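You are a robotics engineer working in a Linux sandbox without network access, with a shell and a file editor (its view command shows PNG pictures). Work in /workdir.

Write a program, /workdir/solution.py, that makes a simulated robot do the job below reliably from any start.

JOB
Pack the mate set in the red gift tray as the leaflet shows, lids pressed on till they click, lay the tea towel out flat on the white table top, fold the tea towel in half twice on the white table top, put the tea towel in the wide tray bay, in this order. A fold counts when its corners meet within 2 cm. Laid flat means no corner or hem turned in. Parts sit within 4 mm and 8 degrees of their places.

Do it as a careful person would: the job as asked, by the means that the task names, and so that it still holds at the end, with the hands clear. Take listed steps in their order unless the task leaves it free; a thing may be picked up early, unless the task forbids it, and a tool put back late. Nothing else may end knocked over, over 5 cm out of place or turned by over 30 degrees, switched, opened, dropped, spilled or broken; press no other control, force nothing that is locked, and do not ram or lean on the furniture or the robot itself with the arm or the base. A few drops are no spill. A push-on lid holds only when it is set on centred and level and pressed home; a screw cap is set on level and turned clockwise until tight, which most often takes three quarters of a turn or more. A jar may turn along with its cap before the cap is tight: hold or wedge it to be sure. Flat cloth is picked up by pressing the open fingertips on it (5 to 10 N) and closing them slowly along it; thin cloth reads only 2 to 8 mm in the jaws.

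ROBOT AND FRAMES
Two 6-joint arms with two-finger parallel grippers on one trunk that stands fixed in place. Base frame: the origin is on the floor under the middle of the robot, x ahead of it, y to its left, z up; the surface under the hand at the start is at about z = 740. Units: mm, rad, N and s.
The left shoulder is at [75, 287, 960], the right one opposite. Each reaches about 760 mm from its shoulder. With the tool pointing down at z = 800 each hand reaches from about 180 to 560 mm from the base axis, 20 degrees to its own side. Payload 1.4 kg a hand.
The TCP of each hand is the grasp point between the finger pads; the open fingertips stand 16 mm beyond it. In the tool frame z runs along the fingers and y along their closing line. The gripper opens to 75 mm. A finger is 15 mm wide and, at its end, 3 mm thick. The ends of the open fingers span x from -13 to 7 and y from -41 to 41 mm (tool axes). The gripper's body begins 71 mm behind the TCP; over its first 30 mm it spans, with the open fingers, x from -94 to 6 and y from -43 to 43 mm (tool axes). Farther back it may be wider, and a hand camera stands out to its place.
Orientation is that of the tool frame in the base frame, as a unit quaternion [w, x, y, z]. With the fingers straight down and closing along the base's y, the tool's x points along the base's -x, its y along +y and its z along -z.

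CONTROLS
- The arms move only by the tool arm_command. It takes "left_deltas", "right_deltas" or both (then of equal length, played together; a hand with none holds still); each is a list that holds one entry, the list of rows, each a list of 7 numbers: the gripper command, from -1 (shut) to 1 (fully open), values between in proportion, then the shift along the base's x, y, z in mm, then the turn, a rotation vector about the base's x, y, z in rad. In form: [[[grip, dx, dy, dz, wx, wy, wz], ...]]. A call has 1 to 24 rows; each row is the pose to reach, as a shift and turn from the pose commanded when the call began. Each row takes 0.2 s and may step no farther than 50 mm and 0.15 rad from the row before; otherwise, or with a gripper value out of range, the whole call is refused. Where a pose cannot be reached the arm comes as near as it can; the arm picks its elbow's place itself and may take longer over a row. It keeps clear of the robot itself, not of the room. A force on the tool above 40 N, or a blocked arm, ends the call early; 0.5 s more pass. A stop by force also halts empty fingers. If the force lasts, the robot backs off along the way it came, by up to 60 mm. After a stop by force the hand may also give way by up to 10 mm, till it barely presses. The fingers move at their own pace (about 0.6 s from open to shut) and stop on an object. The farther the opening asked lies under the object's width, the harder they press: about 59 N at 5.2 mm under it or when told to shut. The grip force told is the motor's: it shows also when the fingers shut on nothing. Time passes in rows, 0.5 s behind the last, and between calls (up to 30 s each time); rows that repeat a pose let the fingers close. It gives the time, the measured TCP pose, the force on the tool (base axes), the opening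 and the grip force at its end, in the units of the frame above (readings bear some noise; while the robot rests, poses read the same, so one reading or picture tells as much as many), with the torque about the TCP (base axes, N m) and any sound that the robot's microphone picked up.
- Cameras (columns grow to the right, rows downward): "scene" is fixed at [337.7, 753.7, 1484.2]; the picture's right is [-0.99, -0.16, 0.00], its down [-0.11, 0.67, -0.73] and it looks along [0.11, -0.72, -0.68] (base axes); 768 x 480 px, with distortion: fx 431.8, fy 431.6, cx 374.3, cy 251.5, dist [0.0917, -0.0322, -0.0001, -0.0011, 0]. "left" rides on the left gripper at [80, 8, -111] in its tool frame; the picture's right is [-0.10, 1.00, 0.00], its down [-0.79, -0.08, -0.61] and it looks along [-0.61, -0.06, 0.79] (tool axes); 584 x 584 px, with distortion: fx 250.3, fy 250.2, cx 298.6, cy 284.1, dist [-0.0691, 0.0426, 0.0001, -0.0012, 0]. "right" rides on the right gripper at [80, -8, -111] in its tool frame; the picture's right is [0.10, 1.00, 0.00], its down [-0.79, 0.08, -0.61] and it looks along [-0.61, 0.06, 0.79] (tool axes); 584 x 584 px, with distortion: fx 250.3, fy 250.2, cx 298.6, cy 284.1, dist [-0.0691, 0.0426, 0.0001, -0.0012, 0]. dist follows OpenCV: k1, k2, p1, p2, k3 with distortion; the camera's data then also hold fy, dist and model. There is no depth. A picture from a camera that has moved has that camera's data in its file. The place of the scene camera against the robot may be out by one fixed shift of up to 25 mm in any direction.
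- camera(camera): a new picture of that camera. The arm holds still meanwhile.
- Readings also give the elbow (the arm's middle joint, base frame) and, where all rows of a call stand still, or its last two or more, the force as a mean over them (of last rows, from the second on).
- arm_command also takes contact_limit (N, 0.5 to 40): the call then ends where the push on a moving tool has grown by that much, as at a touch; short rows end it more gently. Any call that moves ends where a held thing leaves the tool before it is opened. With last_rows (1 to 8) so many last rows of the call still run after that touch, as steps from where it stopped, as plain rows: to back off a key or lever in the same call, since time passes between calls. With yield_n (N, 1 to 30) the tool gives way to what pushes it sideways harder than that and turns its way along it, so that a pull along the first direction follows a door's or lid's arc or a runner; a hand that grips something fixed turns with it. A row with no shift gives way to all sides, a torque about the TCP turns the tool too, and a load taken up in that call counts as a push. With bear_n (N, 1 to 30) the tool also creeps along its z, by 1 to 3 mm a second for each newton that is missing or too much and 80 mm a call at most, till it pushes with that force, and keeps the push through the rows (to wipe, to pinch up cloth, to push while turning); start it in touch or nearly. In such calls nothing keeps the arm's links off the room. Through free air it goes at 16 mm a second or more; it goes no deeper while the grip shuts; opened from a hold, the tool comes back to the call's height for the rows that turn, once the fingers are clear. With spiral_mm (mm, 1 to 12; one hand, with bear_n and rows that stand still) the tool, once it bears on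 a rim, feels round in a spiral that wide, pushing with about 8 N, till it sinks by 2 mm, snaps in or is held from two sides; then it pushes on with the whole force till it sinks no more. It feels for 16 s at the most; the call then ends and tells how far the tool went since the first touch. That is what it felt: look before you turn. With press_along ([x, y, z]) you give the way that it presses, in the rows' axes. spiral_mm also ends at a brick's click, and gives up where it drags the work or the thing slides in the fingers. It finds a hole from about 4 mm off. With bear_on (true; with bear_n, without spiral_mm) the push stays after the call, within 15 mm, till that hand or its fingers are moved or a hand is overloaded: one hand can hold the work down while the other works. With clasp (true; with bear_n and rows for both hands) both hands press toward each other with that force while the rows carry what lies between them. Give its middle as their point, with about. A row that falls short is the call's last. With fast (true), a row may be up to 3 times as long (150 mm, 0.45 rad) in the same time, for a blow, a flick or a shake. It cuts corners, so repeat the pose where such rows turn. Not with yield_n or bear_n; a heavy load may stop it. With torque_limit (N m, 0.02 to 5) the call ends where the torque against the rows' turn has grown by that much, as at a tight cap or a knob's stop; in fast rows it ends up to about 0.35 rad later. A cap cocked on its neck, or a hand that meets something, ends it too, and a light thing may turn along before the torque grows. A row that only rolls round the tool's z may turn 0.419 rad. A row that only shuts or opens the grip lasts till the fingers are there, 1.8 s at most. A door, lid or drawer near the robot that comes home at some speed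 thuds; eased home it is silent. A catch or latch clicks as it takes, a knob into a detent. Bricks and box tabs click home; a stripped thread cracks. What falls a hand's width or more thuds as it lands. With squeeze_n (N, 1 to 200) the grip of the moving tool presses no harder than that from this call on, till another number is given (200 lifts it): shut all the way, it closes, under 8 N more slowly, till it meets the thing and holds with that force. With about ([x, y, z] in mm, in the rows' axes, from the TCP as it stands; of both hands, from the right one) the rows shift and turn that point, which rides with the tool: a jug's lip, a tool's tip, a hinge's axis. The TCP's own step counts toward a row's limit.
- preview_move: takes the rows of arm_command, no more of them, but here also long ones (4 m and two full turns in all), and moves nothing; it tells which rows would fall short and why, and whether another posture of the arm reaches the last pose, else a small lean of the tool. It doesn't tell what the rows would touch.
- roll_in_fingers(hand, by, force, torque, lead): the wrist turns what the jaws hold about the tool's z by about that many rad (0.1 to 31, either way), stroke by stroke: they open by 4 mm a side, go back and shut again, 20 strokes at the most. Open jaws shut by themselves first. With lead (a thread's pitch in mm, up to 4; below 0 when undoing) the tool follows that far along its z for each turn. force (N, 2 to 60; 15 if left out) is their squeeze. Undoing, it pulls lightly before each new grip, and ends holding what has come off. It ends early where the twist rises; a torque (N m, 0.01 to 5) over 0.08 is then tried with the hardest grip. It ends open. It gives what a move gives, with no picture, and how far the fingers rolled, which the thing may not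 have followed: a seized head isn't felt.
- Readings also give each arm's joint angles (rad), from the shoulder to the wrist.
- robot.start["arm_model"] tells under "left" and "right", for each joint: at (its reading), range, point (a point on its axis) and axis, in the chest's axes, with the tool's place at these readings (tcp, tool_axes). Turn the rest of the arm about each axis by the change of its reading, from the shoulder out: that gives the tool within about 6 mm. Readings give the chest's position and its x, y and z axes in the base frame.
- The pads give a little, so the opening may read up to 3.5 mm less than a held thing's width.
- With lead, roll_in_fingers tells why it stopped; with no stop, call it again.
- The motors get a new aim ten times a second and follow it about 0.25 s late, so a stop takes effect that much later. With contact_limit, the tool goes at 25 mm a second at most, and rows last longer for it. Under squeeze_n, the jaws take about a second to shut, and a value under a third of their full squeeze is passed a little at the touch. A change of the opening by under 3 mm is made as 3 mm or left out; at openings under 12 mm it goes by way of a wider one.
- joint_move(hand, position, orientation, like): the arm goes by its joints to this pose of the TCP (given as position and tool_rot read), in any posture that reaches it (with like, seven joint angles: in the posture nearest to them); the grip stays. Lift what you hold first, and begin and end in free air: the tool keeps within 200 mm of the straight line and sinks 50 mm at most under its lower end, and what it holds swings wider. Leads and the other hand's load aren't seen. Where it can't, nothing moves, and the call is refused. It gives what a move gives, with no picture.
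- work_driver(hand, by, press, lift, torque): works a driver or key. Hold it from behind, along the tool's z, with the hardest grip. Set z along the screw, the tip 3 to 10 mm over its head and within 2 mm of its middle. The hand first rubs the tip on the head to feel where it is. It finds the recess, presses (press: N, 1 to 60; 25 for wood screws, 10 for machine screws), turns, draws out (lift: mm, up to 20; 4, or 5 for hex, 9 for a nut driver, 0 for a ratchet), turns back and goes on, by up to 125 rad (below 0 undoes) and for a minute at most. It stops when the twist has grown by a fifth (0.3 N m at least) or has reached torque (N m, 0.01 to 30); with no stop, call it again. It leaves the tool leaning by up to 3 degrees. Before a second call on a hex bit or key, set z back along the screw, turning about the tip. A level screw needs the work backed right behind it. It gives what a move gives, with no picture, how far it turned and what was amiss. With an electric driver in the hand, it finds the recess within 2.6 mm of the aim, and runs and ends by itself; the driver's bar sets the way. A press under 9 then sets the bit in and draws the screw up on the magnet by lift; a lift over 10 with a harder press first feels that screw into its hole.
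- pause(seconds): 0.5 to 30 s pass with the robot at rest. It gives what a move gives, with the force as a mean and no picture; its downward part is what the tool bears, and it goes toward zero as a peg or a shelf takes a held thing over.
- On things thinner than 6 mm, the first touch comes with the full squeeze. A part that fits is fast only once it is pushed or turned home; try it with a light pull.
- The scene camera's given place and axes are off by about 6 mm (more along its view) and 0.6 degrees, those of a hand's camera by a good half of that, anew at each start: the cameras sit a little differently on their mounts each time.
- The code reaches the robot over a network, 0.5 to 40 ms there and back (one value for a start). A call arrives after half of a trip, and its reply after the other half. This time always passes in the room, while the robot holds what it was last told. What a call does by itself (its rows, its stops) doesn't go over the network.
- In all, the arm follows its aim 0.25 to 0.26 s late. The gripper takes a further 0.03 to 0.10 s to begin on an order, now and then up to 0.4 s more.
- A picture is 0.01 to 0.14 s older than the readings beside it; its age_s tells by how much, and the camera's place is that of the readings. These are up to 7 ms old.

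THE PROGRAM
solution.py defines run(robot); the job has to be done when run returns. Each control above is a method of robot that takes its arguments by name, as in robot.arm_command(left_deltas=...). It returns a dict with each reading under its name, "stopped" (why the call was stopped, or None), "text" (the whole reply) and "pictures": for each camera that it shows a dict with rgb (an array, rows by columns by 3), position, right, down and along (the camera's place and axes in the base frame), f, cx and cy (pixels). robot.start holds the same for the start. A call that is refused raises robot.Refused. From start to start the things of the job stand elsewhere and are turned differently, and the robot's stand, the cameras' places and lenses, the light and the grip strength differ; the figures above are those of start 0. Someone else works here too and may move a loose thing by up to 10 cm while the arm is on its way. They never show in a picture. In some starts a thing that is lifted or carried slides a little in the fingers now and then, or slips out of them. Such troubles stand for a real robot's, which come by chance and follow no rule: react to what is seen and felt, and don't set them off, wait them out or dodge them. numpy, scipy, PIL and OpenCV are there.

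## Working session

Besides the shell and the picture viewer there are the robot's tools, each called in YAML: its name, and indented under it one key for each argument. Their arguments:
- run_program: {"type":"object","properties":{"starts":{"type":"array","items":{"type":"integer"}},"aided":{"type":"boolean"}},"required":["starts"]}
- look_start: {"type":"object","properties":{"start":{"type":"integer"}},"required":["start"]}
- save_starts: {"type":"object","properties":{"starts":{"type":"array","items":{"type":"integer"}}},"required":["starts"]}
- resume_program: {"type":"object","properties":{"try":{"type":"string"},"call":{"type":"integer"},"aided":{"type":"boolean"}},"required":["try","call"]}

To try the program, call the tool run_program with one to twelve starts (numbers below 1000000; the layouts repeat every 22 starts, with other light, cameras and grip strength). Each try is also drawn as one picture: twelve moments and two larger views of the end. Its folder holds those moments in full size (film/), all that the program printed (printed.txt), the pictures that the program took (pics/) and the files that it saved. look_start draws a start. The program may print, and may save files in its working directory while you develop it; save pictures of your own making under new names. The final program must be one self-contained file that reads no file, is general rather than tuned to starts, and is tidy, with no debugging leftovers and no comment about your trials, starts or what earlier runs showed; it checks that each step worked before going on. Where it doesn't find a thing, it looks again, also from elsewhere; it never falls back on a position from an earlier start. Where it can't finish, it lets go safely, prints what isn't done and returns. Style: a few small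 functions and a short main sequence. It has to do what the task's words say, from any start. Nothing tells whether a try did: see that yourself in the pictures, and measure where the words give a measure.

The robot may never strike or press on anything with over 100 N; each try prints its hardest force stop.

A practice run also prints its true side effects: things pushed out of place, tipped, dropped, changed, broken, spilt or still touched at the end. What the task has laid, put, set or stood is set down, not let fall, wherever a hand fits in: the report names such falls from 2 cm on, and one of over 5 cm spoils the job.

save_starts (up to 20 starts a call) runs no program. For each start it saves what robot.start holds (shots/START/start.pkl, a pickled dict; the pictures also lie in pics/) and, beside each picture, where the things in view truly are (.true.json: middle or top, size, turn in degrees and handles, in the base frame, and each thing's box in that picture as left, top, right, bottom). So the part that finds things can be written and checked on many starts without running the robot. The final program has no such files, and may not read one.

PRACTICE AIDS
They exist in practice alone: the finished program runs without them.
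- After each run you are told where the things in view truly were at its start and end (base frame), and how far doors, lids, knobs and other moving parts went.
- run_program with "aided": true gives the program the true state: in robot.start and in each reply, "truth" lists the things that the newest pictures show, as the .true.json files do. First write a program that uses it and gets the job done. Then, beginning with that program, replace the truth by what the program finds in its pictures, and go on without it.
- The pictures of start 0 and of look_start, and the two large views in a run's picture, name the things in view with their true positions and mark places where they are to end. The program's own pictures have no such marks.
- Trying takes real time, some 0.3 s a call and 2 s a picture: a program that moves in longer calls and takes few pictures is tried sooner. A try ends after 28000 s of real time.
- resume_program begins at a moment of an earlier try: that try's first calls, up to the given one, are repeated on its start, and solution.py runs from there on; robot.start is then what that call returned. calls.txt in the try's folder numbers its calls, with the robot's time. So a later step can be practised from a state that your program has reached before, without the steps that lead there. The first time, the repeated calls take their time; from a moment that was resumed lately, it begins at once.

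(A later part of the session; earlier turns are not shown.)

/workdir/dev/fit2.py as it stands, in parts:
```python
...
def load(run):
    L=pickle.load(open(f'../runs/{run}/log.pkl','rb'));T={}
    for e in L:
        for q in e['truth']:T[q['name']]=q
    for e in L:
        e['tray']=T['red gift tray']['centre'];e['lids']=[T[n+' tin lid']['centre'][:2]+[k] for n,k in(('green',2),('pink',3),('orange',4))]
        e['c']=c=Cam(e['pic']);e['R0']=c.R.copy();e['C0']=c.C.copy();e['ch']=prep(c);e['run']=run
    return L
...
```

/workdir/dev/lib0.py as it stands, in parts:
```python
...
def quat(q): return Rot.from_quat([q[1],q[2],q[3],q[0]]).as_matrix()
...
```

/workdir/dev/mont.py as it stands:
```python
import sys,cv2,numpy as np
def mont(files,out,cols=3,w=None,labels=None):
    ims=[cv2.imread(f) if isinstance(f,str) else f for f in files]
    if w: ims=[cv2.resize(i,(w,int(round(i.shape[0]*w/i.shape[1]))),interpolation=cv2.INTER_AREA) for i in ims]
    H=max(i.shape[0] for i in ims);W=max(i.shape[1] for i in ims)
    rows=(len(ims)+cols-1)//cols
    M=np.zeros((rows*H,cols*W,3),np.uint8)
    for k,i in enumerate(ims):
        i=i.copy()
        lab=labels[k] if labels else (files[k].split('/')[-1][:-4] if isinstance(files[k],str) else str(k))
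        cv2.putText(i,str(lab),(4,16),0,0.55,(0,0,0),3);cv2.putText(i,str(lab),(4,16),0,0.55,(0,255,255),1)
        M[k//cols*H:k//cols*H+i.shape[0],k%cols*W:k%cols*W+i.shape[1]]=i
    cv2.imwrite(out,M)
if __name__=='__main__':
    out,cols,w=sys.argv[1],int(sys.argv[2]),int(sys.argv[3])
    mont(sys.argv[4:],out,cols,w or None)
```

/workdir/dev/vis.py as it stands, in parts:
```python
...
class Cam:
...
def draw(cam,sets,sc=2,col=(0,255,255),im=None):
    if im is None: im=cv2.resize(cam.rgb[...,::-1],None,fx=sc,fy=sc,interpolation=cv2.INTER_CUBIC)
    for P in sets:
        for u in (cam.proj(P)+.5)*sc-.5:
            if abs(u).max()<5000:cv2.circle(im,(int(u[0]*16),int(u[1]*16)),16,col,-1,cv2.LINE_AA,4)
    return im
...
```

```bash
cd /workdir
mkdir -p src; cat > src/core.py <<'E'
"""Packs the mate set in the gift tray, then spreads, folds and packs the tea towel."""
import cv2
import numpy as np
from scipy.ndimage import map_coordinates
from scipy.optimize import least_squares
from scipy.spatial.transform import Rotation

TABLE = 740.0
UP = np.array([0.0, 0.0, 1.0])
DOWN = np.diag([-1.0, 1.0, -1.0])


class Trouble(Exception):
    """A step could not be done."""


# ---------------------------------------------------------------- geometry

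def turn(rotvec):
    return cv2.Rodrigues(np.asarray(rotvec, float))[0]


def turn_vector(matrix):
    return Rotation.from_matrix(matrix).as_rotvec()


def about(axis, angle):
    return turn(np.eye(3)[axis] * angle)


def unit(v):
    v = np.asarray(v, float)
    return v / (np.linalg.norm(v, axis=-1, keepdims=True) + 1e-9)


def length(v):
    return np.linalg.norm(v, axis=-1)


def at(point, z):
    return np.array([point[0], point[1], z], float)


def heading(v):
    return np.degrees(np.arctan2(v[1], v[0]))


def toward(degrees):
    return np.array([np.cos(np.radians(degrees)), np.sin(np.radians(degrees)), 0.0])


def wrap(degrees, period=360):
    return (degrees + period / 2) % period - period / 2


def facing(yaw, tilt=0.0):
    """Fingers down, camera looking toward `yaw`, fingertips swung forward by `tilt` degrees."""
    return about(2, np.radians(yaw)) @ about(1, -np.radians(tilt)) @ DOWN


# ---------------------------------------------------------------- arms

JOINT_LOW = np.array([-2.4, -1.35, 0.62, -1.45, -1.4, -1.96])
JOINT_HIGH = np.array([2.4, 1.95, 2.75, 1.45, 1.4, 1.96])
FRICTION = np.radians([0.25, 0.6, 0.5, 0.45, 0.35, 0.36])


def forward(q):
    """Pose of the TCP, from the foot of the arm, at the joint angles q."""
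    frame = about(2, q[0])
    point = frame @ [20, 0, 0]
    for angle, link in ((q[1], [0, 0, 264]), (q[2] - np.pi / 2, [245, 0, 60]), (q[3] - np.pi / 2, [0, 0, -74])):
        frame = frame @ about(1, angle)
        point = point + frame @ link
    frame = frame @ about(0, q[4]) @ about(2, -q[5])
    return point + frame @ [-44, 0, -166], frame @ DOWN


def inverse(point, frame):
    """Joint angles for a pose of the TCP; beyond its reach the arm is taken as stretched."""
    wrist = point - frame @ [44, 0, 166]
    swing = np.arctan2(wrist[1], wrist[0])
    local = about(2, -swing) @ frame
    pitch = np.arctan2(local[0, 2], -local[2, 2])
    out = np.hypot(wrist[0], wrist[1]) - 20 - 74 * np.sin(pitch)
    up = wrist[2] + 74 * np.cos(pitch)
    upper, fore = 264, np.hypot(245, 60)
    bend = np.arccos(np.clip((out ** 2 + up ** 2 - upper ** 2 - fore ** 2) / (2 * upper * fore), -1, 1))
    shoulder = np.arctan2(out, up) - np.arctan2(fore * np.sin(bend), upper + fore * np.cos(bend))
    elbow = bend + np.arctan2(60, 245)
    return np.array([swing, shoulder, elbow, np.pi - pitch - shoulder - elbow,
                     np.arcsin(np.clip(local[1, 2], -1, 1)), np.arctan2(local[1, 0], local[1, 1])])


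class Arm:
    """One arm. Its poses are true ones: the readings, corrected by what its camera has seen."""

    def __init__(self, robot, name):
        self.robot, self.name = robot, name
        self.side = 1 if name == "left" else -1
        self.foot = np.array([60.0, 300.0 * self.side, 960.0])
        self.errors = np.zeros(9)
        self.sightings = []
        self.lens_shift = np.zeros(3)
        self.lag = np.zeros(6)
        self.read(robot.start)
        self.gap = self.opening

    def read(self, reply):
        w, x, y, z = reply[self.name + "_tool_rot"]
        self.read_frame = Rotation.from_quat([x, y, z, w]).as_matrix()
        self.read_point = np.array(reply[self.name + "_position"], float)
        self.q = inverse(self.read_point - self.foot, self.read_frame)
        self.opening = reply[self.name + "_opening"]
        self.force = np.array(reply[self.name + "_wrist_force"], float)

    def pose(self, q=None, errors=None):
        errors = self.errors if errors is None else errors
        point, frame = forward((self.q if q is None else q) + errors[:6])
        return point + self.foot + errors[6:], frame

    @property
    def point(self):
        return self.pose()[0]

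    @property
    def frame(self):
        return self.pose()[1]

    def joints(self, point, frame):
        return inverse(point - self.foot - self.errors[6:], frame) - self.errors[:6]

    def reaches(self, point, frame, margin=0.0):
        q = self.joints(point, frame)
        return bool(np.all(q > JOINT_LOW + margin) and np.all(q < JOINT_HIGH - margin))

    def bearing(self, point):
        return heading(np.asarray(point)[:2] - self.foot[:2])

    def leaned(self, point, frame):
        """The frame, swung outward just far enough for the arm to reach the point."""
        axis = toward(self.bearing(point) - 90)
        for angle in range(0, 100, 2):
            swung = turn(axis * np.radians(angle)) @ frame
            if self.reaches(point, swung):
                return swung
        raise Trouble(f"the {self.name} hand cannot reach {np.round(point)}")

    def commands(self, poses):
        """Poses to command for these true poses, each joint led by its friction."""
        q, lag, result = self.q, self.lag, []
        for point, frame in poses:
            goal = self.joints(point, frame)
            lag = np.clip(lag + 8 * (goal - q), -FRICTION, FRICTION)
            q = goal
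            result.append(q + lag)
        return result

    def follow(self, reply, command):
        """Takes in a reply and keeps track of how far the command leads each joint."""
        before = self.q
        self.read(reply)
        moved = self.q - before
        sliding = np.abs(moved) > 0.004
        self.lag = np.where(sliding, FRICTION * np.sign(moved), np.clip(command - self.q, -FRICTION, FRICTION))


def between(start, end, share):
    """The pose that lies this share of the way from one pose to another."""
    return (start[0] + (end[0] - start[0]) * share,
            turn(turn_vector(end[1] @ start[1].T) * share) @ start[1])


def in_rows(paths, step):
    """Cuts paths of equally many poses into rows that are no longer than `step`."""
    here = {arm: arm.pose() for arm in paths}
    rows = {arm: [] for arm in paths}
    for index in range(len(next(iter(paths.values())))):
        count = max(max(length(path[index][0] - here[arm][0]) / step,
                        length(turn_vector(path[index][1] @ here[arm][1].T)) / 0.1) for arm, path in paths.items())
        count = max(1, int(np.ceil(count)))
        for arm, path in paths.items():
            for k in range(1, count + 1):
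                point, frame = between(here[arm], path[index], k / count)
                rows[arm].append((point, frame if arm.reaches(point, frame, -0.05) else arm.leaned(point, frame)))
            here[arm] = path[index]
    return rows


def play(rows, gaps=None, **options):
    """Sends rows of true poses, and optionally of finger gaps, in as many calls as it takes."""
    count = len(next(iter(rows.values())))
    for first in range(0, count, 24):
        deltas, last = {}, {}
        for arm, poses in rows.items():
            origin = previous = forward(arm.q + arm.lag)
            deltas[arm.name + "_deltas"] = [lines := []]
            for k, command in enumerate(arm.commands(poses[first:first + 24])):
                pose = forward(command)
                size = max(length(pose[0] - previous[0]) / 49, length(turn_vector(pose[1] @ previous[1].T)) / 0.145)
                previous = pose = between(previous, pose, 1 / max(size, 1))
                arm.gap = gaps[arm][first + k] if gaps and arm in gaps else arm.gap
                lines.append([float(v) for v in (np.clip(arm.gap / 37.5 - 1, -1, 1), *(pose[0] - origin[0]),
                                                 *turn_vector(pose[1] @ origin[1].T))])
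            last[arm] = inverse(*previous)
        reply = arm.robot.arm_command(**deltas, **options)
        for arm in rows:
            arm.follow(reply, last[arm])
        note(reply, rows, first, options)  #D
        if reply["stopped"]:
            break
    return reply


def travel(paths, step=35.0, within=8.0, **options):
    """Moves one or both hands along their paths, and makes up for a miss at the end."""
    reply = play(in_rows(paths, step), **options)
    for _ in range(4):
        if reply["stopped"] or all(length(arm.point - path[-1][0]) < within for arm, path in paths.items()):
            break
        reply = play(in_rows({arm: path[-1:] for arm, path in paths.items()}, step), **options)
    return reply


def move(arm, point, frame=None, **options):
    return travel({arm: [(np.asarray(point, float), arm.frame if frame is None else frame)]}, **options)


def fingers(gaps, rows=3, **options):
    """Takes the fingers of one or both hands to these gaps while the hands hold still."""
    return play({arm: [arm.pose()] * (rows + 1) for arm in gaps},
                {arm: [*np.linspace(arm.gap, gap, rows + 1)[1:], gap] for arm, gap in gaps.items()}, **options)
E
cat > src/debug.py <<'E'


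import pickle, time, traceback
np.set_printoptions(precision=1, suppress=True, linewidth=200)
LOG = open("log.txt", "w")
PICS = []
TRUTH = {}
T0 = time.time()
def say(*a):
    print(*a, file=LOG, flush=True)
def note(reply, rows, first, options):
    for arm, poses in rows.items():
        p, R = poses[min(first + 23, len(poses) - 1)]
        say(f"  t{reply['time_s']:.1f} r{time.time()-T0:.0f} {arm.name[0]} n{len(poses)}", p, 'e', arm.point - p, np.degrees(turn_vector(arm.frame @ R.T)), 'F', arm.force, 'op', arm.opening, options or '', reply['stopped'] or '')
    extra = [l for l in reply['text'].split('\n') if not l.startswith(('left_', 'right_', 'chest', 'time_s')) and 'joints allow' not in l]
    if extra: say('    >>', extra)
def keep(reply, name, arm=None, tag=''):
    p = reply['pictures'][name]
    for t in reply.get('truth') or []: TRUTH[t['name']] = t
    PICS.append(dict(cam=name, tag=tag, taken=reply.get('taken'), pic={k: (cv2.imencode('.png', np.array(p[k]))[1] if k == 'rgb' else p[k]) for k in p.keys()}, truth=reply.get('truth'),
        arm=arm and {k: v for k, v in arm.__dict__.items() if k not in ('robot', 'sightings')}))
    t = TRUTH.get('tea towel')
    say('PIC', len(PICS) - 1, name, tag, *((np.array(t['own_corners']).astype(int).tolist(), t['lies_open'], t['top_z']) if t and (tag.startswith('T') or name == 'scene') else ()))
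def shot(robot, name, arm=None, tag='T'):
    keep(robot.camera(camera=name), name, arm, tag)
def corners():
    return np.array(TRUTH['tea towel']['own_corners'])
def run(robot):
    try:
        main(robot)
    except Exception:
        say(traceback.format_exc()); print(traceback.format_exc()[-600:])
    pickle.dump(PICS, open('log.pkl', 'wb'))
E
cat > build.py <<'E'
import sys
parts=sys.argv[1:]
src=''.join(open(f'src/{p}.py').read() for p in parts)
compile(src,'solution.py','exec')
open('solution.py','w').write(src)
E
cat > src/x1.py <<'E'
def level(arm, p, yaw):
    for t in range(0, 60, 3):
        if arm.reaches(at(p, 760), facing(yaw, t), .03) and arm.reaches(at(p, 830), facing(yaw, t)): return facing(yaw, t)
    raise Trouble(f'no level pose {p} {yaw}')
def tip(R): return R @ [-3, 0, 16]
def pinch(spots, gap=36, high=860):
    P = {a: (at(p, TABLE) - tip(R), R) for a, (p, R) in spots.items()}
    fingers({a: gap for a in P})
    travel({a: [(at(p, high), a.leaned(at(p, high), R)), (p + 25 * UP, R)] for a, (p, R) in P.items()}, within=3)
    for a, (p, R) in P.items():
        shot(a.robot, a.name, a)
        move(a, p + 4 * UP, R, step=10, within=20)
        play({a: [a.pose()] * 3}, bear_n=7)
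        fingers({a: 0}, rows=6, bear_n=7)
        shot(a.robot, a.name, a)
        move(a, p + 12 * UP, R, within=6)
def carry(paths, yaws, **kw):
    out = {}
    for a, pts in paths.items():
        out[a] = [(np.array(p, float), a.leaned(np.array(p, float), facing(yaws[a]))) for p in pts]
    return travel(out, **kw)
def main(robot):
    L, R = Arm(robot, 'left'), Arm(robot, 'right')
    shot(robot, 'scene'); shot(robot, 'right', R); shot(robot, 'left', L)
    c = corners(); y0 = TRUTH['red gift tray']['centre'][1] + 212 + 45; x0 = TRUTH['red gift tray']['centre'][0] - 310
    d = unit(c[1] - c[3])
    p1 = c[1] - 15 * d; p3 = c[3] + 15 * d
    yl = heading(d); yr = 75
    pinch({L: (p1, level(L, p1, yl))})
    carry({L: [at(p1, 800), [480, y0 + 400, 800]]}, {L: 0})
    shot(robot, 'scene'); shot(robot, 'left', L); c = corners(); d = unit(c[1] - c[3]); p3 = c[3] + 15 * d
    pinch({R: (p3, level(R, p3, yr))}, high=900)
    Y = {L: 0, R: 30}
    carry({L: [[480, y0 + 450, 900], [450, y0 + 545, 1070]], R: [at(p3, 900), [450, y0, 1070]]}, Y)
    shot(robot, 'scene')
    carry({L: [[520, y0 + 545, 1040]], R: [[520, y0, 1040]]}, Y)
    carry({L: [[440, y0 + 545, 920], [330, y0 + 545, 820], [230 + x0, y0 + 545, 770]], R: [[440, y0, 920], [330, y0, 820], [230 + x0, y0, 770]]}, Y, step=25)
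    shot(robot, 'scene')
    fingers({R: 40})
    carry({R: [at(R.point, 850), [380, y0 + 120, 950]]}, {R: 45}); shot(robot, 'right', R); shot(robot, 'scene')
    c = corners(); d = unit(c[0] - (c[1] + c[3]) / 2); p0 = c[0] - 18 * d
    pinch({R: (p0, level(R, p0, 45))})
    Y = {L: 0, R: 45}
    y0 += 10
    carry({L: [[300, y0 + 500, 900], [400, y0 + 435, 1130]], R: [at(p0 - [30, 40, 0], 900), [400, y0, 1130]]}, Y)
    shot(robot, 'scene')
    carry({L: [[540, y0 + 435, 1110]], R: [[540, y0, 1110]]}, Y)
    carry({L: [[460, y0 + 435, 980], [330, y0 + 435, 840], [210 + x0, y0 + 435, 765]], R: [[460, y0, 980], [330, y0, 840], [210 + x0, y0, 765]]}, Y, step=25)
    shot(robot, 'scene')
    fingers({R: 40, L: 40})
    carry({R: [at(R.point, 850), [400, y0 + 100, 960]], L: [at(L.point, 850), [420, y0 + 380, 970]]}, {R: 45, L: -10})
    shot(robot, 'right', R); shot(robot, 'left', L); shot(robot, 'scene')
E
python3 build.py core debug x1; cat > dev/show.py <<'E'
import sys,pickle,cv2,glob
from mont import mont
def pics(run):
    L=pickle.load(open(glob.glob(f'/workdir/runs/{run}')[0]+'/log.pkl','rb'))
    for e in L:e['pic']['rgb']=cv2.imdecode(e['pic']['rgb'],1)
    return L
if __name__=='__main__':
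    cols,w=int(sys.argv[1]),int(sys.argv[2]);ims=[];labs=[]
    for a in sys.argv[3:]:
        run,_,sel=a.partition(':');L=pics(run)
        if sel in('scene','left','right'):I=[i for i,e in enumerate(L) if e['cam']==sel]
        elif sel.startswith('@'):I=[i for i,e in enumerate(L) if e['tag'].startswith(sel[1:])]
        elif '-' in sel[1:] and ',' not in sel:a,b=sel.split('-');I=range(int(a),min(int(b)+1,len(L)))
        elif sel:I=[int(s)%len(L) for s in sel.split(',')]
        else:I=range(len(L))
        for i in I:
            im=L[i]['pic']['rgb'][...,::-1]
            if L[i]['cam']!='scene':im=im[:400]
            ims.append(im);labs.append(f"{run.split('start')[-1]}:{i} {L[i]['cam'][0]} {L[i]['tag']}")
    mont(ims,'/workdir/v/a.png',cols,w,labs)
E
```

```text
(no output)
```

run_program:
  starts: [0,7,10]
  aided: true

```text
start 0: the program ran to its end; ended at 77 s after 58 calls; force stops 0; side effects: none; picture: runs/006_start0/film.png
truly, at the start (base frame, mm): green yerba tin middle [650.0, -295.0, 789.0], turned -90.0 degrees; pink sugar tin middle [650.0, -375.0, 789.0], turned -90.0 degrees; orange coffee tin middle [650.0, -215.0, 789.0], turned -90.0 degrees; wooden mate cup middle [675.0, -500.0, 785.0], turned 43.0 degrees; steel drinking straw middle [567.0, -509.0, 770.0], turned -90.0 degrees; green tin lid middle [568.0, -215.0, 754.0], turned -90.0 degrees; pink tin lid middle [568.0, -295.0, 754.0], turned -90.0 degrees; orange tin lid middle [568.0, -375.0, 754.0], turned -90.0 degrees; tea towel middle [382.0, 142.0, 766.0], its own corners [[357.0, 121.0, 741.0], [512.0, 183.0, 741.0], [450.0, 93.0, 749.0], [258.0, 61.0, 741.0]], 17% lying open; white table top top [570.0, -90.0, 740.0], turned -90.0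 degrees; wide tray bay top [360.0, -301.0, 745.0], turned -90.0 degrees; red gift tray middle [360.0, -390.0, 757.0], turned -90.0 degrees; mate set board middle [610.0, -390.0, 758.0], turned -90.0 degrees
truly, at the end (base frame, mm): green yerba tin middle [650.0, -295.0, 789.0], turned -90.0 degrees; pink sugar tin middle [650.0, -375.0, 789.0], turned -90.0 degrees; orange coffee tin middle [650.0, -215.0, 789.0], turned -90.0 degrees; wooden mate cup middle [675.0, -500.0, 785.0], turned 43.0 degrees; steel drinking straw middle [567.0, -509.0, 770.0], turned -90.0 degrees; green tin lid middle [568.0, -215.0, 754.0], turned -90.0 degrees; pink tin lid middle [568.0, -295.0, 754.0], turned -90.0 degrees; orange tin lid middle [568.0, -375.0, 754.0], turned -90.0 degrees; tea towel middle [443.0, -84.0, 754.0], its own corners [[455.0, -130.0, 744.0], [525.0, 117.0, 742.0], [416.0, -159.0, 741.0], [269.0, -134.0, 741.0]], 31% lying open; white table top top [570.0, -90.0, 740.0], turned -90.0 degrees; wide tray bay top [360.0, -301.0, 745.0], turned -90.0 degrees; red gift tray middle [360.0, -390.0, 757.0], turned -90.0 degrees; mate set leaflet middle [830.0, 24.0, 873.0], turned -96.0 degrees

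start 7: the program ran to its end; ended at 82 s after 66 calls; force stops 0; side effects: none; picture: runs/006_start7/film.png
truly, at the start (base frame, mm): green yerba tin middle [653.0, -193.0, 787.0], turned 25.0 degrees; pink sugar tin middle [600.0, -275.0, 789.0], turned -90.0 degrees; orange coffee tin middle [618.0, -63.0, 787.0], turned 147.0 degrees; wooden mate cup middle [575.0, -405.0, 785.0], turned 17.0 degrees; steel drinking straw middle [517.0, -410.0, 770.0], turned -90.0 degrees; green tin lid middle [518.0, -115.0, 754.0], turned -90.0 degrees; pink tin lid middle [518.0, -195.0, 754.0], turned -90.0 degrees; orange tin lid middle [518.0, -275.0, 754.0], turned -90.0 degrees; tea towel middle [388.0, 191.0, 763.0], its own corners [[368.0, 174.0, 741.0], [525.0, 175.0, 741.0], [434.0, 114.0, 749.0], [222.0, 211.0, 742.0]], 19% lying open; white table top top [520.0, 10.0, 740.0], turned -90.0 degrees; wide tray bay top [310.0, -201.0, 745.0], turned -90.0 degrees; red gift tray middle [310.0, -290.0, 757.0], turned -90.0 degrees; mate set board middle [560.0, -290.0, 758.0], turned -90.0 degrees
truly, at the end (base frame, mm): green yerba tin middle [653.0, -193.0, 787.0], turned 25.0 degrees; pink sugar tin middle [600.0, -275.0, 789.0], turned -90.0 degrees; orange coffee tin middle [618.0, -63.0, 787.0], turned 147.0 degrees; wooden mate cup middle [575.0, -405.0, 785.0], turned 16.0 degrees; steel drinking straw middle [517.0, -410.0, 770.0], turned -90.0 degrees; green tin lid middle [518.0, -115.0, 754.0], turned -90.0 degrees; pink tin lid middle [518.0, -195.0, 754.0], turned -90.0 degrees; orange tin lid middle [518.0, -275.0, 754.0], turned -90.0 degrees; tea towel middle [396.0, 7.0, 760.0], its own corners [[186.0, -22.0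, 749.0], [520.0, 81.0, 758.0], [424.0, 39.0, 742.0], [416.0, 42.0, 752.0]], 28% lying open; white table top top [520.0, 10.0, 740.0], turned -90.0 degrees; wide tray bay top [310.0, -201.0, 745.0], turned -90.0 degrees; mate set leaflet middle [781.0, 109.0, 873.0], turned -87.0 degrees; yellow t-shirt middle [783.0, 479.0, 772.0], its own corners (two of the hem, then the upper outer ends) [[704.0, 475.0, 741.0], [776.0, 483.0, 741.0], [832.0, 381.0, 741.0], [728.0, 556.0, 741.0]], the middle of its top edge [867.0, 457.0, 745.0], 21% lying open; red gift tray middle [310.0, -290.0, 757.0], turned -90.0 degrees

start 10: the program ran to its end; ended at 84 s after 56 calls; force stops 0; side effects: none; picture: runs/006_start10/film.png
truly, at the start (base frame, mm): green yerba tin middle [600.0, -295.0, 789.0], turned -90.0 degrees; pink sugar tin middle [632.0, -442.0, 789.0], turned 76.0 degrees; orange coffee tin middle [624.0, -193.0, 789.0], turned 11.0 degrees; wooden mate cup middle [653.0, -540.0, 783.0], turned -80.0 degrees; steel drinking straw middle [517.0, -509.0, 770.0], turned -90.0 degrees; green tin lid middle [518.0, -215.0, 754.0], turned -90.0 degrees; pink tin lid middle [518.0, -295.0, 754.0], turned -90.0 degrees; orange tin lid middle [518.0, -375.0, 754.0], turned -90.0 degrees; tea towel middle [400.0, 82.0, 764.0], its own corners [[393.0, 62.0, 741.0], [519.0, 151.0, 741.0], [489.0, 43.0, 741.0], [286.0, 1.0, 741.0]], 18% lying open; white table top top [520.0, -90.0, 740.0], turned -90.0 degrees; wide tray bay top [310.0, -301.0, 745.0], turned -90.0 degrees; red gift tray middle [310.0, -390.0, 757.0], turned -90.0 degrees; mate set leaflet middle [693.0, 92.0, 873.0], turned -104.0 degrees; mate set board middle [560.0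, -390.0, 758.0], turned -90.0 degrees
truly, at the end (base frame, mm): green yerba tin middle [600.0, -295.0, 789.0], turned -90.0 degrees; pink sugar tin middle [632.0, -442.0, 789.0], turned 76.0 degrees; orange coffee tin middle [624.0, -193.0, 789.0], turned 11.0 degrees; wooden mate cup middle [653.0, -540.0, 783.0], turned -80.0 degrees; green tin lid middle [518.0, -215.0, 754.0], turned -90.0 degrees; pink tin lid middle [518.0, -295.0, 754.0], turned -90.0 degrees; orange tin lid middle [518.0, -375.0, 754.0], turned -90.0 degrees; tea towel middle [306.0, -113.0, 762.0], its own corners [[356.0, -109.0, 761.0], [467.0, -82.0, 749.0], [380.0, -161.0, 741.0], [374.0, -107.0, 757.0]], 18% lying open; white table top top [520.0, -90.0, 740.0], turned -90.0 degrees; wide tray bay top [310.0, -301.0, 745.0], turned -90.0 degrees; mate set leaflet middle [693.0, 92.0, 873.0], turned -104.0 degrees; yellow t-shirt middle [783.0, 380.0, 772.0], its own corners (two of the hem, then the upper outer ends) [[704.0, 375.0, 741.0], [776.0, 383.0, 741.0], [833.0, 281.0, 741.0], [728.0, 456.0, 741.0]], the middle of its top edge [867.0, 357.0, 745.0], 21% lying open; red gift tray middle [310.0, -390.0, 757.0], turned -90.0 degrees
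```

```bash
cd /workdir; cat runs/006_start0/log.txt | cut -c1-170; grep PIC runs/006_start{7,10}/log.txt -h | grep scene; cd dev; python3 show.py 5 380 006_start0:scene 006_start0:10,-3,-2 006_start7:scene 006_start7:10,-3,-2
```

```text
PIC 0 scene T [[357, 121, 741], [512, 183, 741], [450, 93, 749], [258, 61, 741]] 0.17 822.0
PIC 1 right T [[357, 121, 741], [512, 183, 741], [450, 93, 749], [258, 61, 741]] 0.17 822.0
PIC 2 left T [[357, 121, 741], [512, 183, 741], [450, 93, 749], [258, 61, 741]] 0.17 822.0
  t1.4 r3 l n4 [ 253.3   99.6 1019.3] e [0.2 0.  0. ] [ 0.  0. -0.] F [-0.5 -0.3  0.1] op 36.0  
  t4.3 r4 l n12 [495.8 175.2 781. ] e [-0.1  0.4  1.5] [ 0.1 -0.3  0.1] F [ 1.5 -0.8  1.6] op 36.0  
PIC 3 left T [[357, 121, 741], [512, 183, 741], [450, 93, 749], [258, 61, 741]] 0.17 822.0
  t5.5 r6 l n3 [495.8 175.2 760. ] e [-5.1  1.  -2.9] [-0.   1.1  0.2] F [ 0.9 -0.1  2.4] op 36.0  
  t6.6 r9 l n3 [490.7 176.2 757.1] e [ 0.2 -0.1 -0.5] [-0. -0.  0.] F [-0.7  0.9  5.1] op 36.0 {'bear_n': 7} 
  t10.3 r15 l n7 [490.9 176.1 756.6] e [ 2.9 -4.9 -1.2] [-1.6 -0.5  0.2] F [-2.9  0.3  8.4] op 0.0 {'bear_n': 7} 
PIC 4 left T [[357, 121, 741], [514, 184, 741], [450, 92, 748], [258, 61, 741]] 0.17 821.0
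  t11.0 r17 l n1 [495.8 175.2 768. ] e [ -3.5  -1.5 -10.6] [-0.3  0.6  0.1] F [ 0.8 -1.1  2.8] op 0.0  
  t11.9 r20 l n1 [495.8 175.2 768. ] e [-1.   5.7 -7.1] [1.7 0.4 0.2] F [ 2.4 -1.4 -1.6] op 0.0  
  t12.7 r21 l n1 [495.8 175.2 768. ] e [-3.5  0.6 -6.5] [ 0.8  0.8 -0.4] F [-0.5  0.4  0. ] op 0.0  
  t13.4 r22 l n1 [495.8 175.2 768. ] e [-0.1  0.8 -1.2] [0.1 0.1 0.4] F [ 1.2 -1.4 -1.7] op 0.0  
  t15.5 r23 l n8 [480. 267. 800.] e [ 1.8 -0.9  1.9] [-0.5 -0.5  0.1] F [ 5.4  1.  -0.2] op 0.0  
PIC 5 scene T [[357, 121, 741], [515, 187, 741], [451, 93, 747], [258, 61, 741]] 0.17 821.0
PIC 6 left T [[357, 121, 741], [515, 187, 741], [451, 93, 747], [258, 61, 741]] 0.17 821.0
  t17.1 r26 r n4 [ 247.5 -487.4  974. ] e [ 0.2  0.1 -0.1] [ 0.  0. -0.] F [-0.1  0.5 -0.1] op 36.0  
  t21.6 r29 r n20 [270.7  64.7 781. ] e [-2.1  1.2  1.1] [0.3 0.2 0. ] F [0.  0.6 0.9] op 36.0  
PIC 7 right T [[357, 121, 741], [515, 187, 741], [451, 93, 747], [258, 61, 741]] 0.17 821.0
  t22.7 r32 r n3 [270.7  64.7 760. ] e [-0.3 -6.2  1.6] [-1.1 -0.1  0.6] F [ 0.1 -0.9  4.5] op 36.0  
  t23.8 r34 r n3 [270.4  58.5 761.6] e [ 0.1 -0.1 -0.2] [ 0. -0.  0.] F [-0.5 -0.1  6.3] op 36.0 {'bear_n': 7} 
  t27.1 r42 r n7 [270.5  58.4 761.4] e [ 3.1 -0.5 -0.2] [-0.1 -0.4  0. ] F [-0.4  0.   8.9] op 2.7 {'bear_n': 7} 
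PIC 8 right T [[357, 121, 741], [516, 188, 741], [452, 92, 743], [270, 62, 740]] 0.17 820.0
  t27.9 r45 r n1 [270.7  64.7 768. ] e [ 0.4 -5.3 -6.1] [-1.  -0.4  0.3] F [1.2 0.7 3.4] op 2.7  
  t28.6 r47 r n1 [270.7  64.7 768. ] e [-1.8 -3.7 -5.9] [-0.6  0.4  0. ] F [ 0.8 -0.2  1.6] op 2.7  
  t29.3 r48 r n1 [270.7  64.7 768. ] e [-1.6 -0.4 -4. ] [ 0.1  0.5 -0.4] F [-1.4 -1.  -0.9] op 2.7  
  t33.4 r59 l n18 [ 450.  412. 1070.] e [-0.4  0.1 -1.8] [-0.3  0.4 -0.1] F [-1.6 -1.4 -3.3] op 0.0  
  t33.4 r59 r n18 [ 450. -133. 1070.] e [-1.5  1.3 -5.2] [0.3 0.1 0.5] F [-4.4 -1.  -3.8] op 2.7  
PIC 9 scene T [[471, -163, 775], [523, 122, 742], [423, -163, 741], [452, -122, 1028]] 0.22 1074.0
  t34.6 r63 l n3 [ 520.  412. 1040.] e [ 0.9 -0.6  2.3] [ 0.  -0.7 -0.2] F [-6.4 -0.9 -4.4] op 0.0  
  t34.6 r63 r n3 [ 520. -133. 1040.] e [-1.1  1.8 -9.3] [-0.7  2.   1.1] F [-4.  -0.8 -1.6] op 2.7  
  t35.7 r66 l n1 [ 520.  412. 1040.] e [-4.6 -0.2  0. ] [-0.4  1.   0.2] F [ 0.1 -0.1  0.3] op 0.0  
  t35.7 r66 r n1 [ 520. -133. 1040.] e [ 2.4  1.5 -5.6] [0.1 0.4 0. ] F [4.2 1.8 1.2] op 2.7  
  t39.4 r75 l n15 [280. 412. 770.] e [ 1.2 -0.8 -0.5] [ 0.1 -0.3  0.1] F [ 0.8 -0.1  0.4] op 0.0  
  t39.4 r75 r n15 [ 280. -133.  770.] e [0.8 0.7 8. ] [ 0.5 -1.3 -0.1] F [-2.1 -1.   1.7] op 2.7  
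  t40.1 r77 l n1 [280. 412. 770.] e [-3.5 -1.2 -2.3] [-0.5  0.9 -0.3] F [-2.2 -1.4  0.7] op 0.0  
  t40.1 r77 r n1 [ 280. -133.  770.] e [-2.6 -3.4 -5.3] [-0.8  0.7  0.3] F [-2.  -1.8  1.6] op 2.7  
PIC 10 scene T [[449, -127, 742], [524, 118, 742], [414, -159, 741], [273, -139, 741]] 0.3 810.0
  t46.5 r88 r n4 [ 277.4 -136.4  764.7] e [ 2.2  0.7 -1.2] [ 0.1  0.  -0.3] F [-0.3  0.8 -0.2] op 39.4  
  t48.8 r91 r n9 [380. -13. 950.] e [-2.9 -3.3  1.7] [-0.3  0.4 -0.5] F [-1.3 -2.3 -0.2] op 39.4  
PIC 11 right T [[449, -127, 742], [524, 118, 742], [414, -159, 741], [269, -135, 741]] 0.31 810.0
PIC 12 scene T [[449, -127, 742], [524, 118, 742], [414, -159, 741], [269, -135, 741]] 0.31 810.0
  t50.2 r94 r n4 [377.1 -16.3 951.7] e [-0.2  0.5 -0. ] [-0.1 -0.3  0.1] F [-2.4 -0.8 -0.8] op 36.7  
  t52.8 r97 r n8 [ 439.6 -112.7  781. ] e [-3.  -0.2  1.1] [-0.4  0.4 -0.7] F [-1.3 -1.7  1.7] op 36.4  
  t54.1 r100 r n1 [ 439.6 -112.7  781. ] e [-1.6 -0.7 -2.4] [-0.   0.6  0. ] F [-2.6 -0.3  1. ] op 33.7  
PIC 13 right T [[449, -127, 742], [525, 118, 742], [414, -159, 741], [267, -134, 741]] 0.31 794.0
  t55.7 r105 r n2 [ 439.6 -112.7  760. ] e [1.7 0.9 6.4] [-0.1 -0.8  0. ] F [1.  0.8 3. ] op 33.7  
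  t57.5 r110 r n3 [ 441.3 -111.8  766.4] e [-0.3  0.6 -1.3] [-0.3  0.  -0.1] F [-1.   0.5  5.2] op 33.7 {'bear_n': 7} 
  t61.7 r122 r n7 [ 441.  -111.2  765.1] e [ 0.2  2.1 -1.9] [ 0.3 -0.1  0.1] F [-2.2 -0.6  8.2] op 0.0 {'bear_n': 7} 
PIC 14 right T [[456, -130, 745], [525, 117, 742], [417, -161, 741], [266, -128, 741]] 0.31 783.0
  t62.4 r125 r n1 [ 439.6 -112.7  768. ] e [ 1.5  2.9 -3.7] [ 0.5 -0.4  0. ] F [-2.2 -0.7  3.7] op 0.0  
  t65.6 r128 l n13 [ 400.  312. 1130.] e [ 0.8  2.4 -1.1] [0.1 0.3 0.4] F [1.1 1.3 0.8] op 0.0  
  t65.6 r128 r n13 [ 400. -123. 1130.] e [ -3.   -3.4 -18.9] [-0.9  1.1 -0. ] F [-1.1 -1.8 -2.7] op 0.0  
  t66.3 r129 l n1 [ 400.  312. 1130.] e [ 2.  -0.7 -2.4] [-0.1  0.3 -0. ] F [1.8 1.3 1.7] op 0.0  
  t66.3 r129 r n1 [ 400. -123. 1130.] e [-0.3  0.3  0.7] [0.2 0.1 0.2] F [-3.4 -2.7 -5.7] op 0.0  
PIC 15 scene T [[455, -130, 744], [525, 117, 742], [416, -159, 741], [266, -128, 741]] 0.31 791.0
  t67.9 r131 l n5 [ 540.  312. 1110.] e [ 4.2 -0.7 -2.1] [-0.1 -0.1  0.1] F [-4.3  1.  -5.6] op 0.0  
  t67.9 r131 r n5 [ 540. -123. 1110.] e [-2.4 -2.6 -1.2] [-0.6  0.7 -0.2] F [-5.8 -2.6 -4.4] op 0.0  
  t72.4 r133 l n20 [260. 312. 765.] e [-3.3  0.6 -0.8] [-0.1  0.6 -0.2] F [ 0.5 -1.1  1.4] op 0.0  
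  t72.4 r133 r n20 [ 260. -123.  765.] e [2.8 1.3 1.1] [ 0.5 -0.7 -0.3] F [2.  1.3 0.1] op 0.0  
PIC 16 scene T [[455, -130, 744], [525, 117, 742], [416, -159, 741], [266, -128, 741]] 0.31 791.0
  t74.0 r137 r n4 [ 262.8 -121.7  766.1] e [-2.1 -1.  -1.1] [-0.1  0.2  0. ] F [0.3 0.4 1.6] op 40.1  
  t74.0 r137 l n4 [256.7 312.6 764.2] e [-2.2 -0.2 -0.5] [ 0.   0.5 -0. ] F [-0.5 -0.8  0.6] op 40.1  
  t76.7 r140 r n10 [400. -23. 960.] e [-1.1 -2.2 -3.1] [-1.1  0.7  0.5] F [-0.3 -1.9 -0.2] op 40.1  
  t76.7 r140 l n10 [420. 257. 970.] e [-3.8  0.8 -3.8] [0.1 1.  0.2] F [-5.   0.3 -2. ] op 40.1  
PIC 17 right T [[455, -130, 744], [525, 117, 742], [416, -159, 741], [269, -134, 741]] 0.31 791.0
PIC 18 left T [[455, -130, 744], [525, 117, 742], [416, -159, 741], [269, -134, 741]] 0.31 791.0
PIC 19 scene T [[455, -130, 744], [525, 117, 742], [416, -159, 741], [269, -134, 741]] 0.31 791.0
PIC 0 scene T [[368, 174, 741], [525, 175, 741], [434, 114, 749], [222, 211, 742]] 0.19 820.0
PIC 5 scene T [[368, 174, 741], [529, 174, 741], [434, 113, 747], [222, 211, 742]] 0.19 820.0
PIC 9 scene T [[404, 119, 796], [534, 146, 741], [442, 41, 741], [459, -15, 1042]] 0.15 1057.0
PIC 10 scene T [[537, 23, 741], [530, 126, 741], [431, 41, 748], [232, -22, 741]] 0.26 798.0
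PIC 12 scene T [[539, 24, 741], [530, 126, 741], [432, 41, 747], [235, -23, 741]] 0.26 798.0
PIC 15 scene T [[413, -2, 1134], [522, 83, 746], [429, 42, 743], [382, 31, 817]] 0.15 1134.0
PIC 16 scene T [[227, -9, 748], [519, 80, 758], [423, 39, 743], [415, 41, 752]] 0.25 810.0
PIC 19 scene T [[186, -22, 749], [520, 81, 758], [424, 39, 742], [416, 42, 752]] 0.28 813.0
PIC 0 scene T [[393, 62, 741], [519, 151, 741], [489, 43, 741], [286, 1, 741]] 0.18 818.0
PIC 5 scene T [[393, 62, 741], [512, 165, 741], [490, 42, 741], [286, 1, 741]] 0.18 818.0
PIC 9 scene T [[440, -116, 802], [494, 25, 741], [444, -157, 794], [446, -120, 1039]] 0.13 1078.0
PIC 10 scene T [[406, -116, 741], [487, 19, 741], [515, -158, 741], [225, -127, 745]] 0.25 810.0
PIC 12 scene T [[405, -116, 741], [487, 19, 741], [515, -158, 741], [225, -115, 741]] 0.25 809.0
PIC 15 scene T [[468, -91, 1049], [436, -24, 946], [428, -189, 929], [391, -56, 939]] 0.13 1167.0
PIC 16 scene T [[352, -113, 760], [450, -53, 755], [376, -162, 741], [369, -110, 756]] 0.18 808.0
PIC 19 scene T [[356, -109, 761], [467, -82, 749], [380, -161, 741], [374, -107, 757]] 0.18 804.0
```

View /workdir/v/a.png

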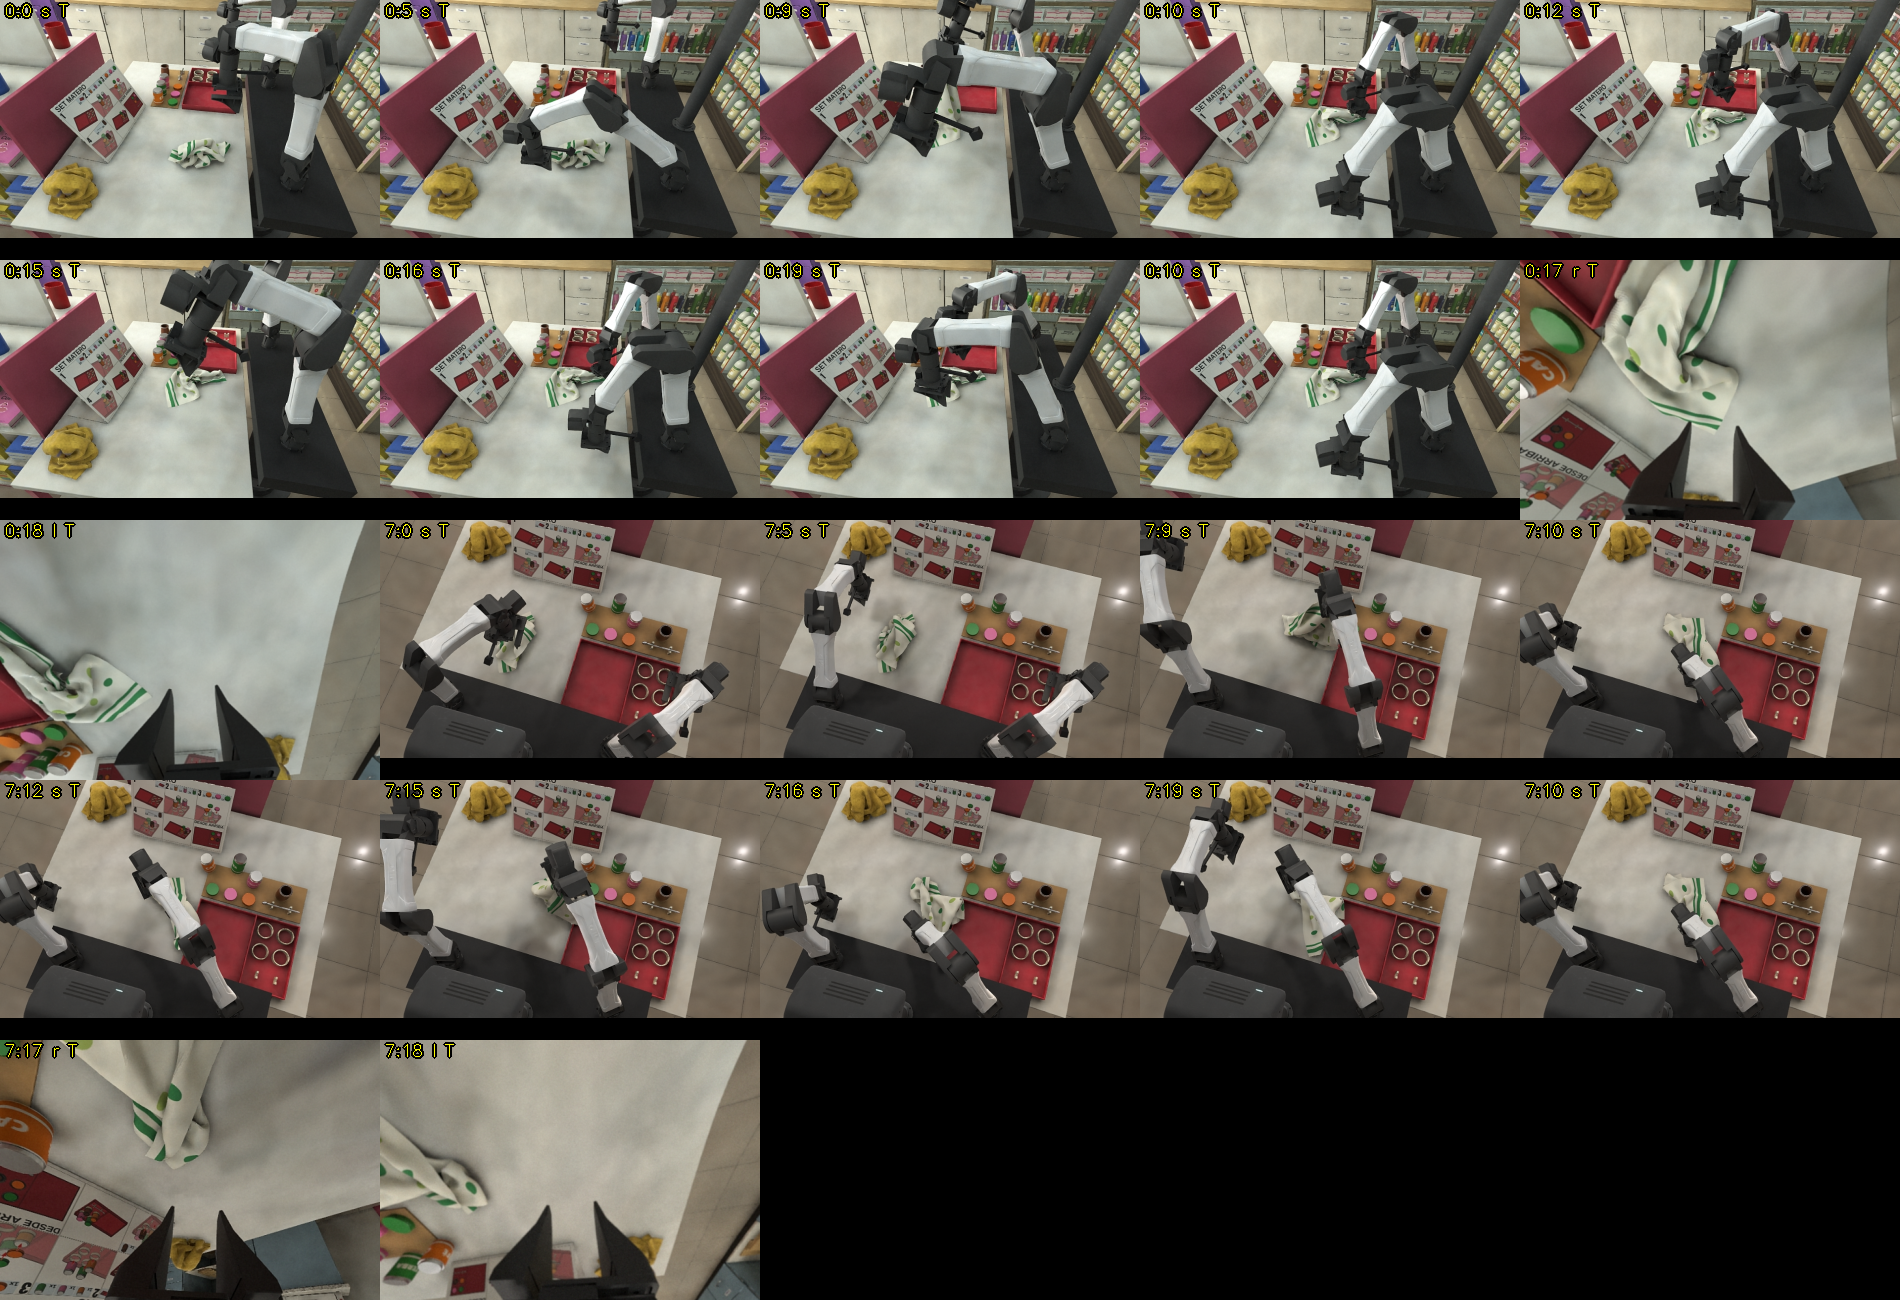

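```bash
cd /workdir/dev; cat > t1.py <<'E'
from vis import *
ims=[]
for i in (0,1,2,3):
    s=pickle.load(open(f'../shots/{i}/start.pkl','rb'))
    for h in('left','right'):
        c=Cam(s['pictures'][h]);p=np.array(s[h+'_position']);R=quat(s[h+'_tool_rot'])
        S=[np.array([p+R@[x,sg*y,16] for x in(-13,-3,7) for y in(37.5,41)]) for sg in(-1,1)]
        im=draw(c,S,5)[5*235:5*330,5*195:5*395]
        im=np.clip((im/255.)**.6*255,0,255).astype(np.uint8)
        ims.append(im)
        if i==0:print(R.T@(c.C-p),(R.T@c.R).round(3).T.tolist(),c.f,c.c)
mont(ims[:6],'../v/a.png',2,800)
E
python3 t1.py; python3 -c "
import pickle
for i in range(0,40,4):
    s=pickle.load(open(f'../shots/{i}/start.pkl','rb'));print([(s['pictures'][h]['cx'],s['pictures'][h]['cy'],s['pictures'][h]['f'],list(s['pictures'][h]['dist'][:2].tolist())) for h in ('left','right')],s['chest position'])"
```

```text
[  79.     7.8 -111.5] [[-0.098, 0.995, -0.001], [-0.787, -0.078, -0.611], [-0.609, -0.059, 0.791]] [250.3 250.2] [298.6 284.1]
[  79.7   -7.2 -110.5] [[0.098, 0.995, -0.001], [-0.788, 0.077, -0.611], [-0.608, 0.06, 0.792]] [250.3 250.2] [298.6 284.1]
[(298.6, 284.1, 250.3, [-0.0691, 0.0426]), (298.6, 284.1, 250.3, [-0.0691, 0.0426])] [-0.1, -0.1, 959.9]
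[(298.6, 284.1, 250.3, [-0.0691, 0.0426]), (298.6, 284.1, 250.3, [-0.0691, 0.0426])] [0.1, 0.1, 960.2]
[(298.6, 284.1, 250.3, [-0.0691, 0.0426]), (298.6, 284.1, 250.3, [-0.0691, 0.0426])] [0.0, 0.0, 959.9]
[(298.6, 284.1, 250.3, [-0.0691, 0.0426]), (298.6, 284.1, 250.3, [-0.0691, 0.0426])] [0.1, 0.1, 959.9]
[(298.6, 284.1, 250.3, [-0.0691, 0.0426]), (298.6, 284.1, 250.3, [-0.0691, 0.0426])] [-0.2, -0.1, 960.2]
[(298.6, 284.1, 250.3, [-0.0691, 0.0426]), (298.6, 284.1, 250.3, [-0.0691, 0.0426])] [0.0, -0.1, 960.0]
[(298.6, 284.1, 250.3, [-0.0691, 0.0426]), (298.6, 284.1, 250.3, [-0.0691, 0.0426])] [0.1, 0.0, 960.1]
[(298.6, 284.1, 250.3, [-0.0691, 0.0426]), (298.6, 284.1, 250.3, [-0.0691, 0.0426])] [0.1, 0.2, 960.1]
[(298.6, 284.1, 250.3, [-0.0691, 0.0426]), (298.6, 284.1, 250.3, [-0.0691, 0.0426])] [0.1, 0.0, 960.0]
[(298.6, 284.1, 250.3, [-0.0691, 0.0426]), (298.6, 284.1, 250.3, [-0.0691, 0.0426])] [-0.1, -0.0, 959.9]
```

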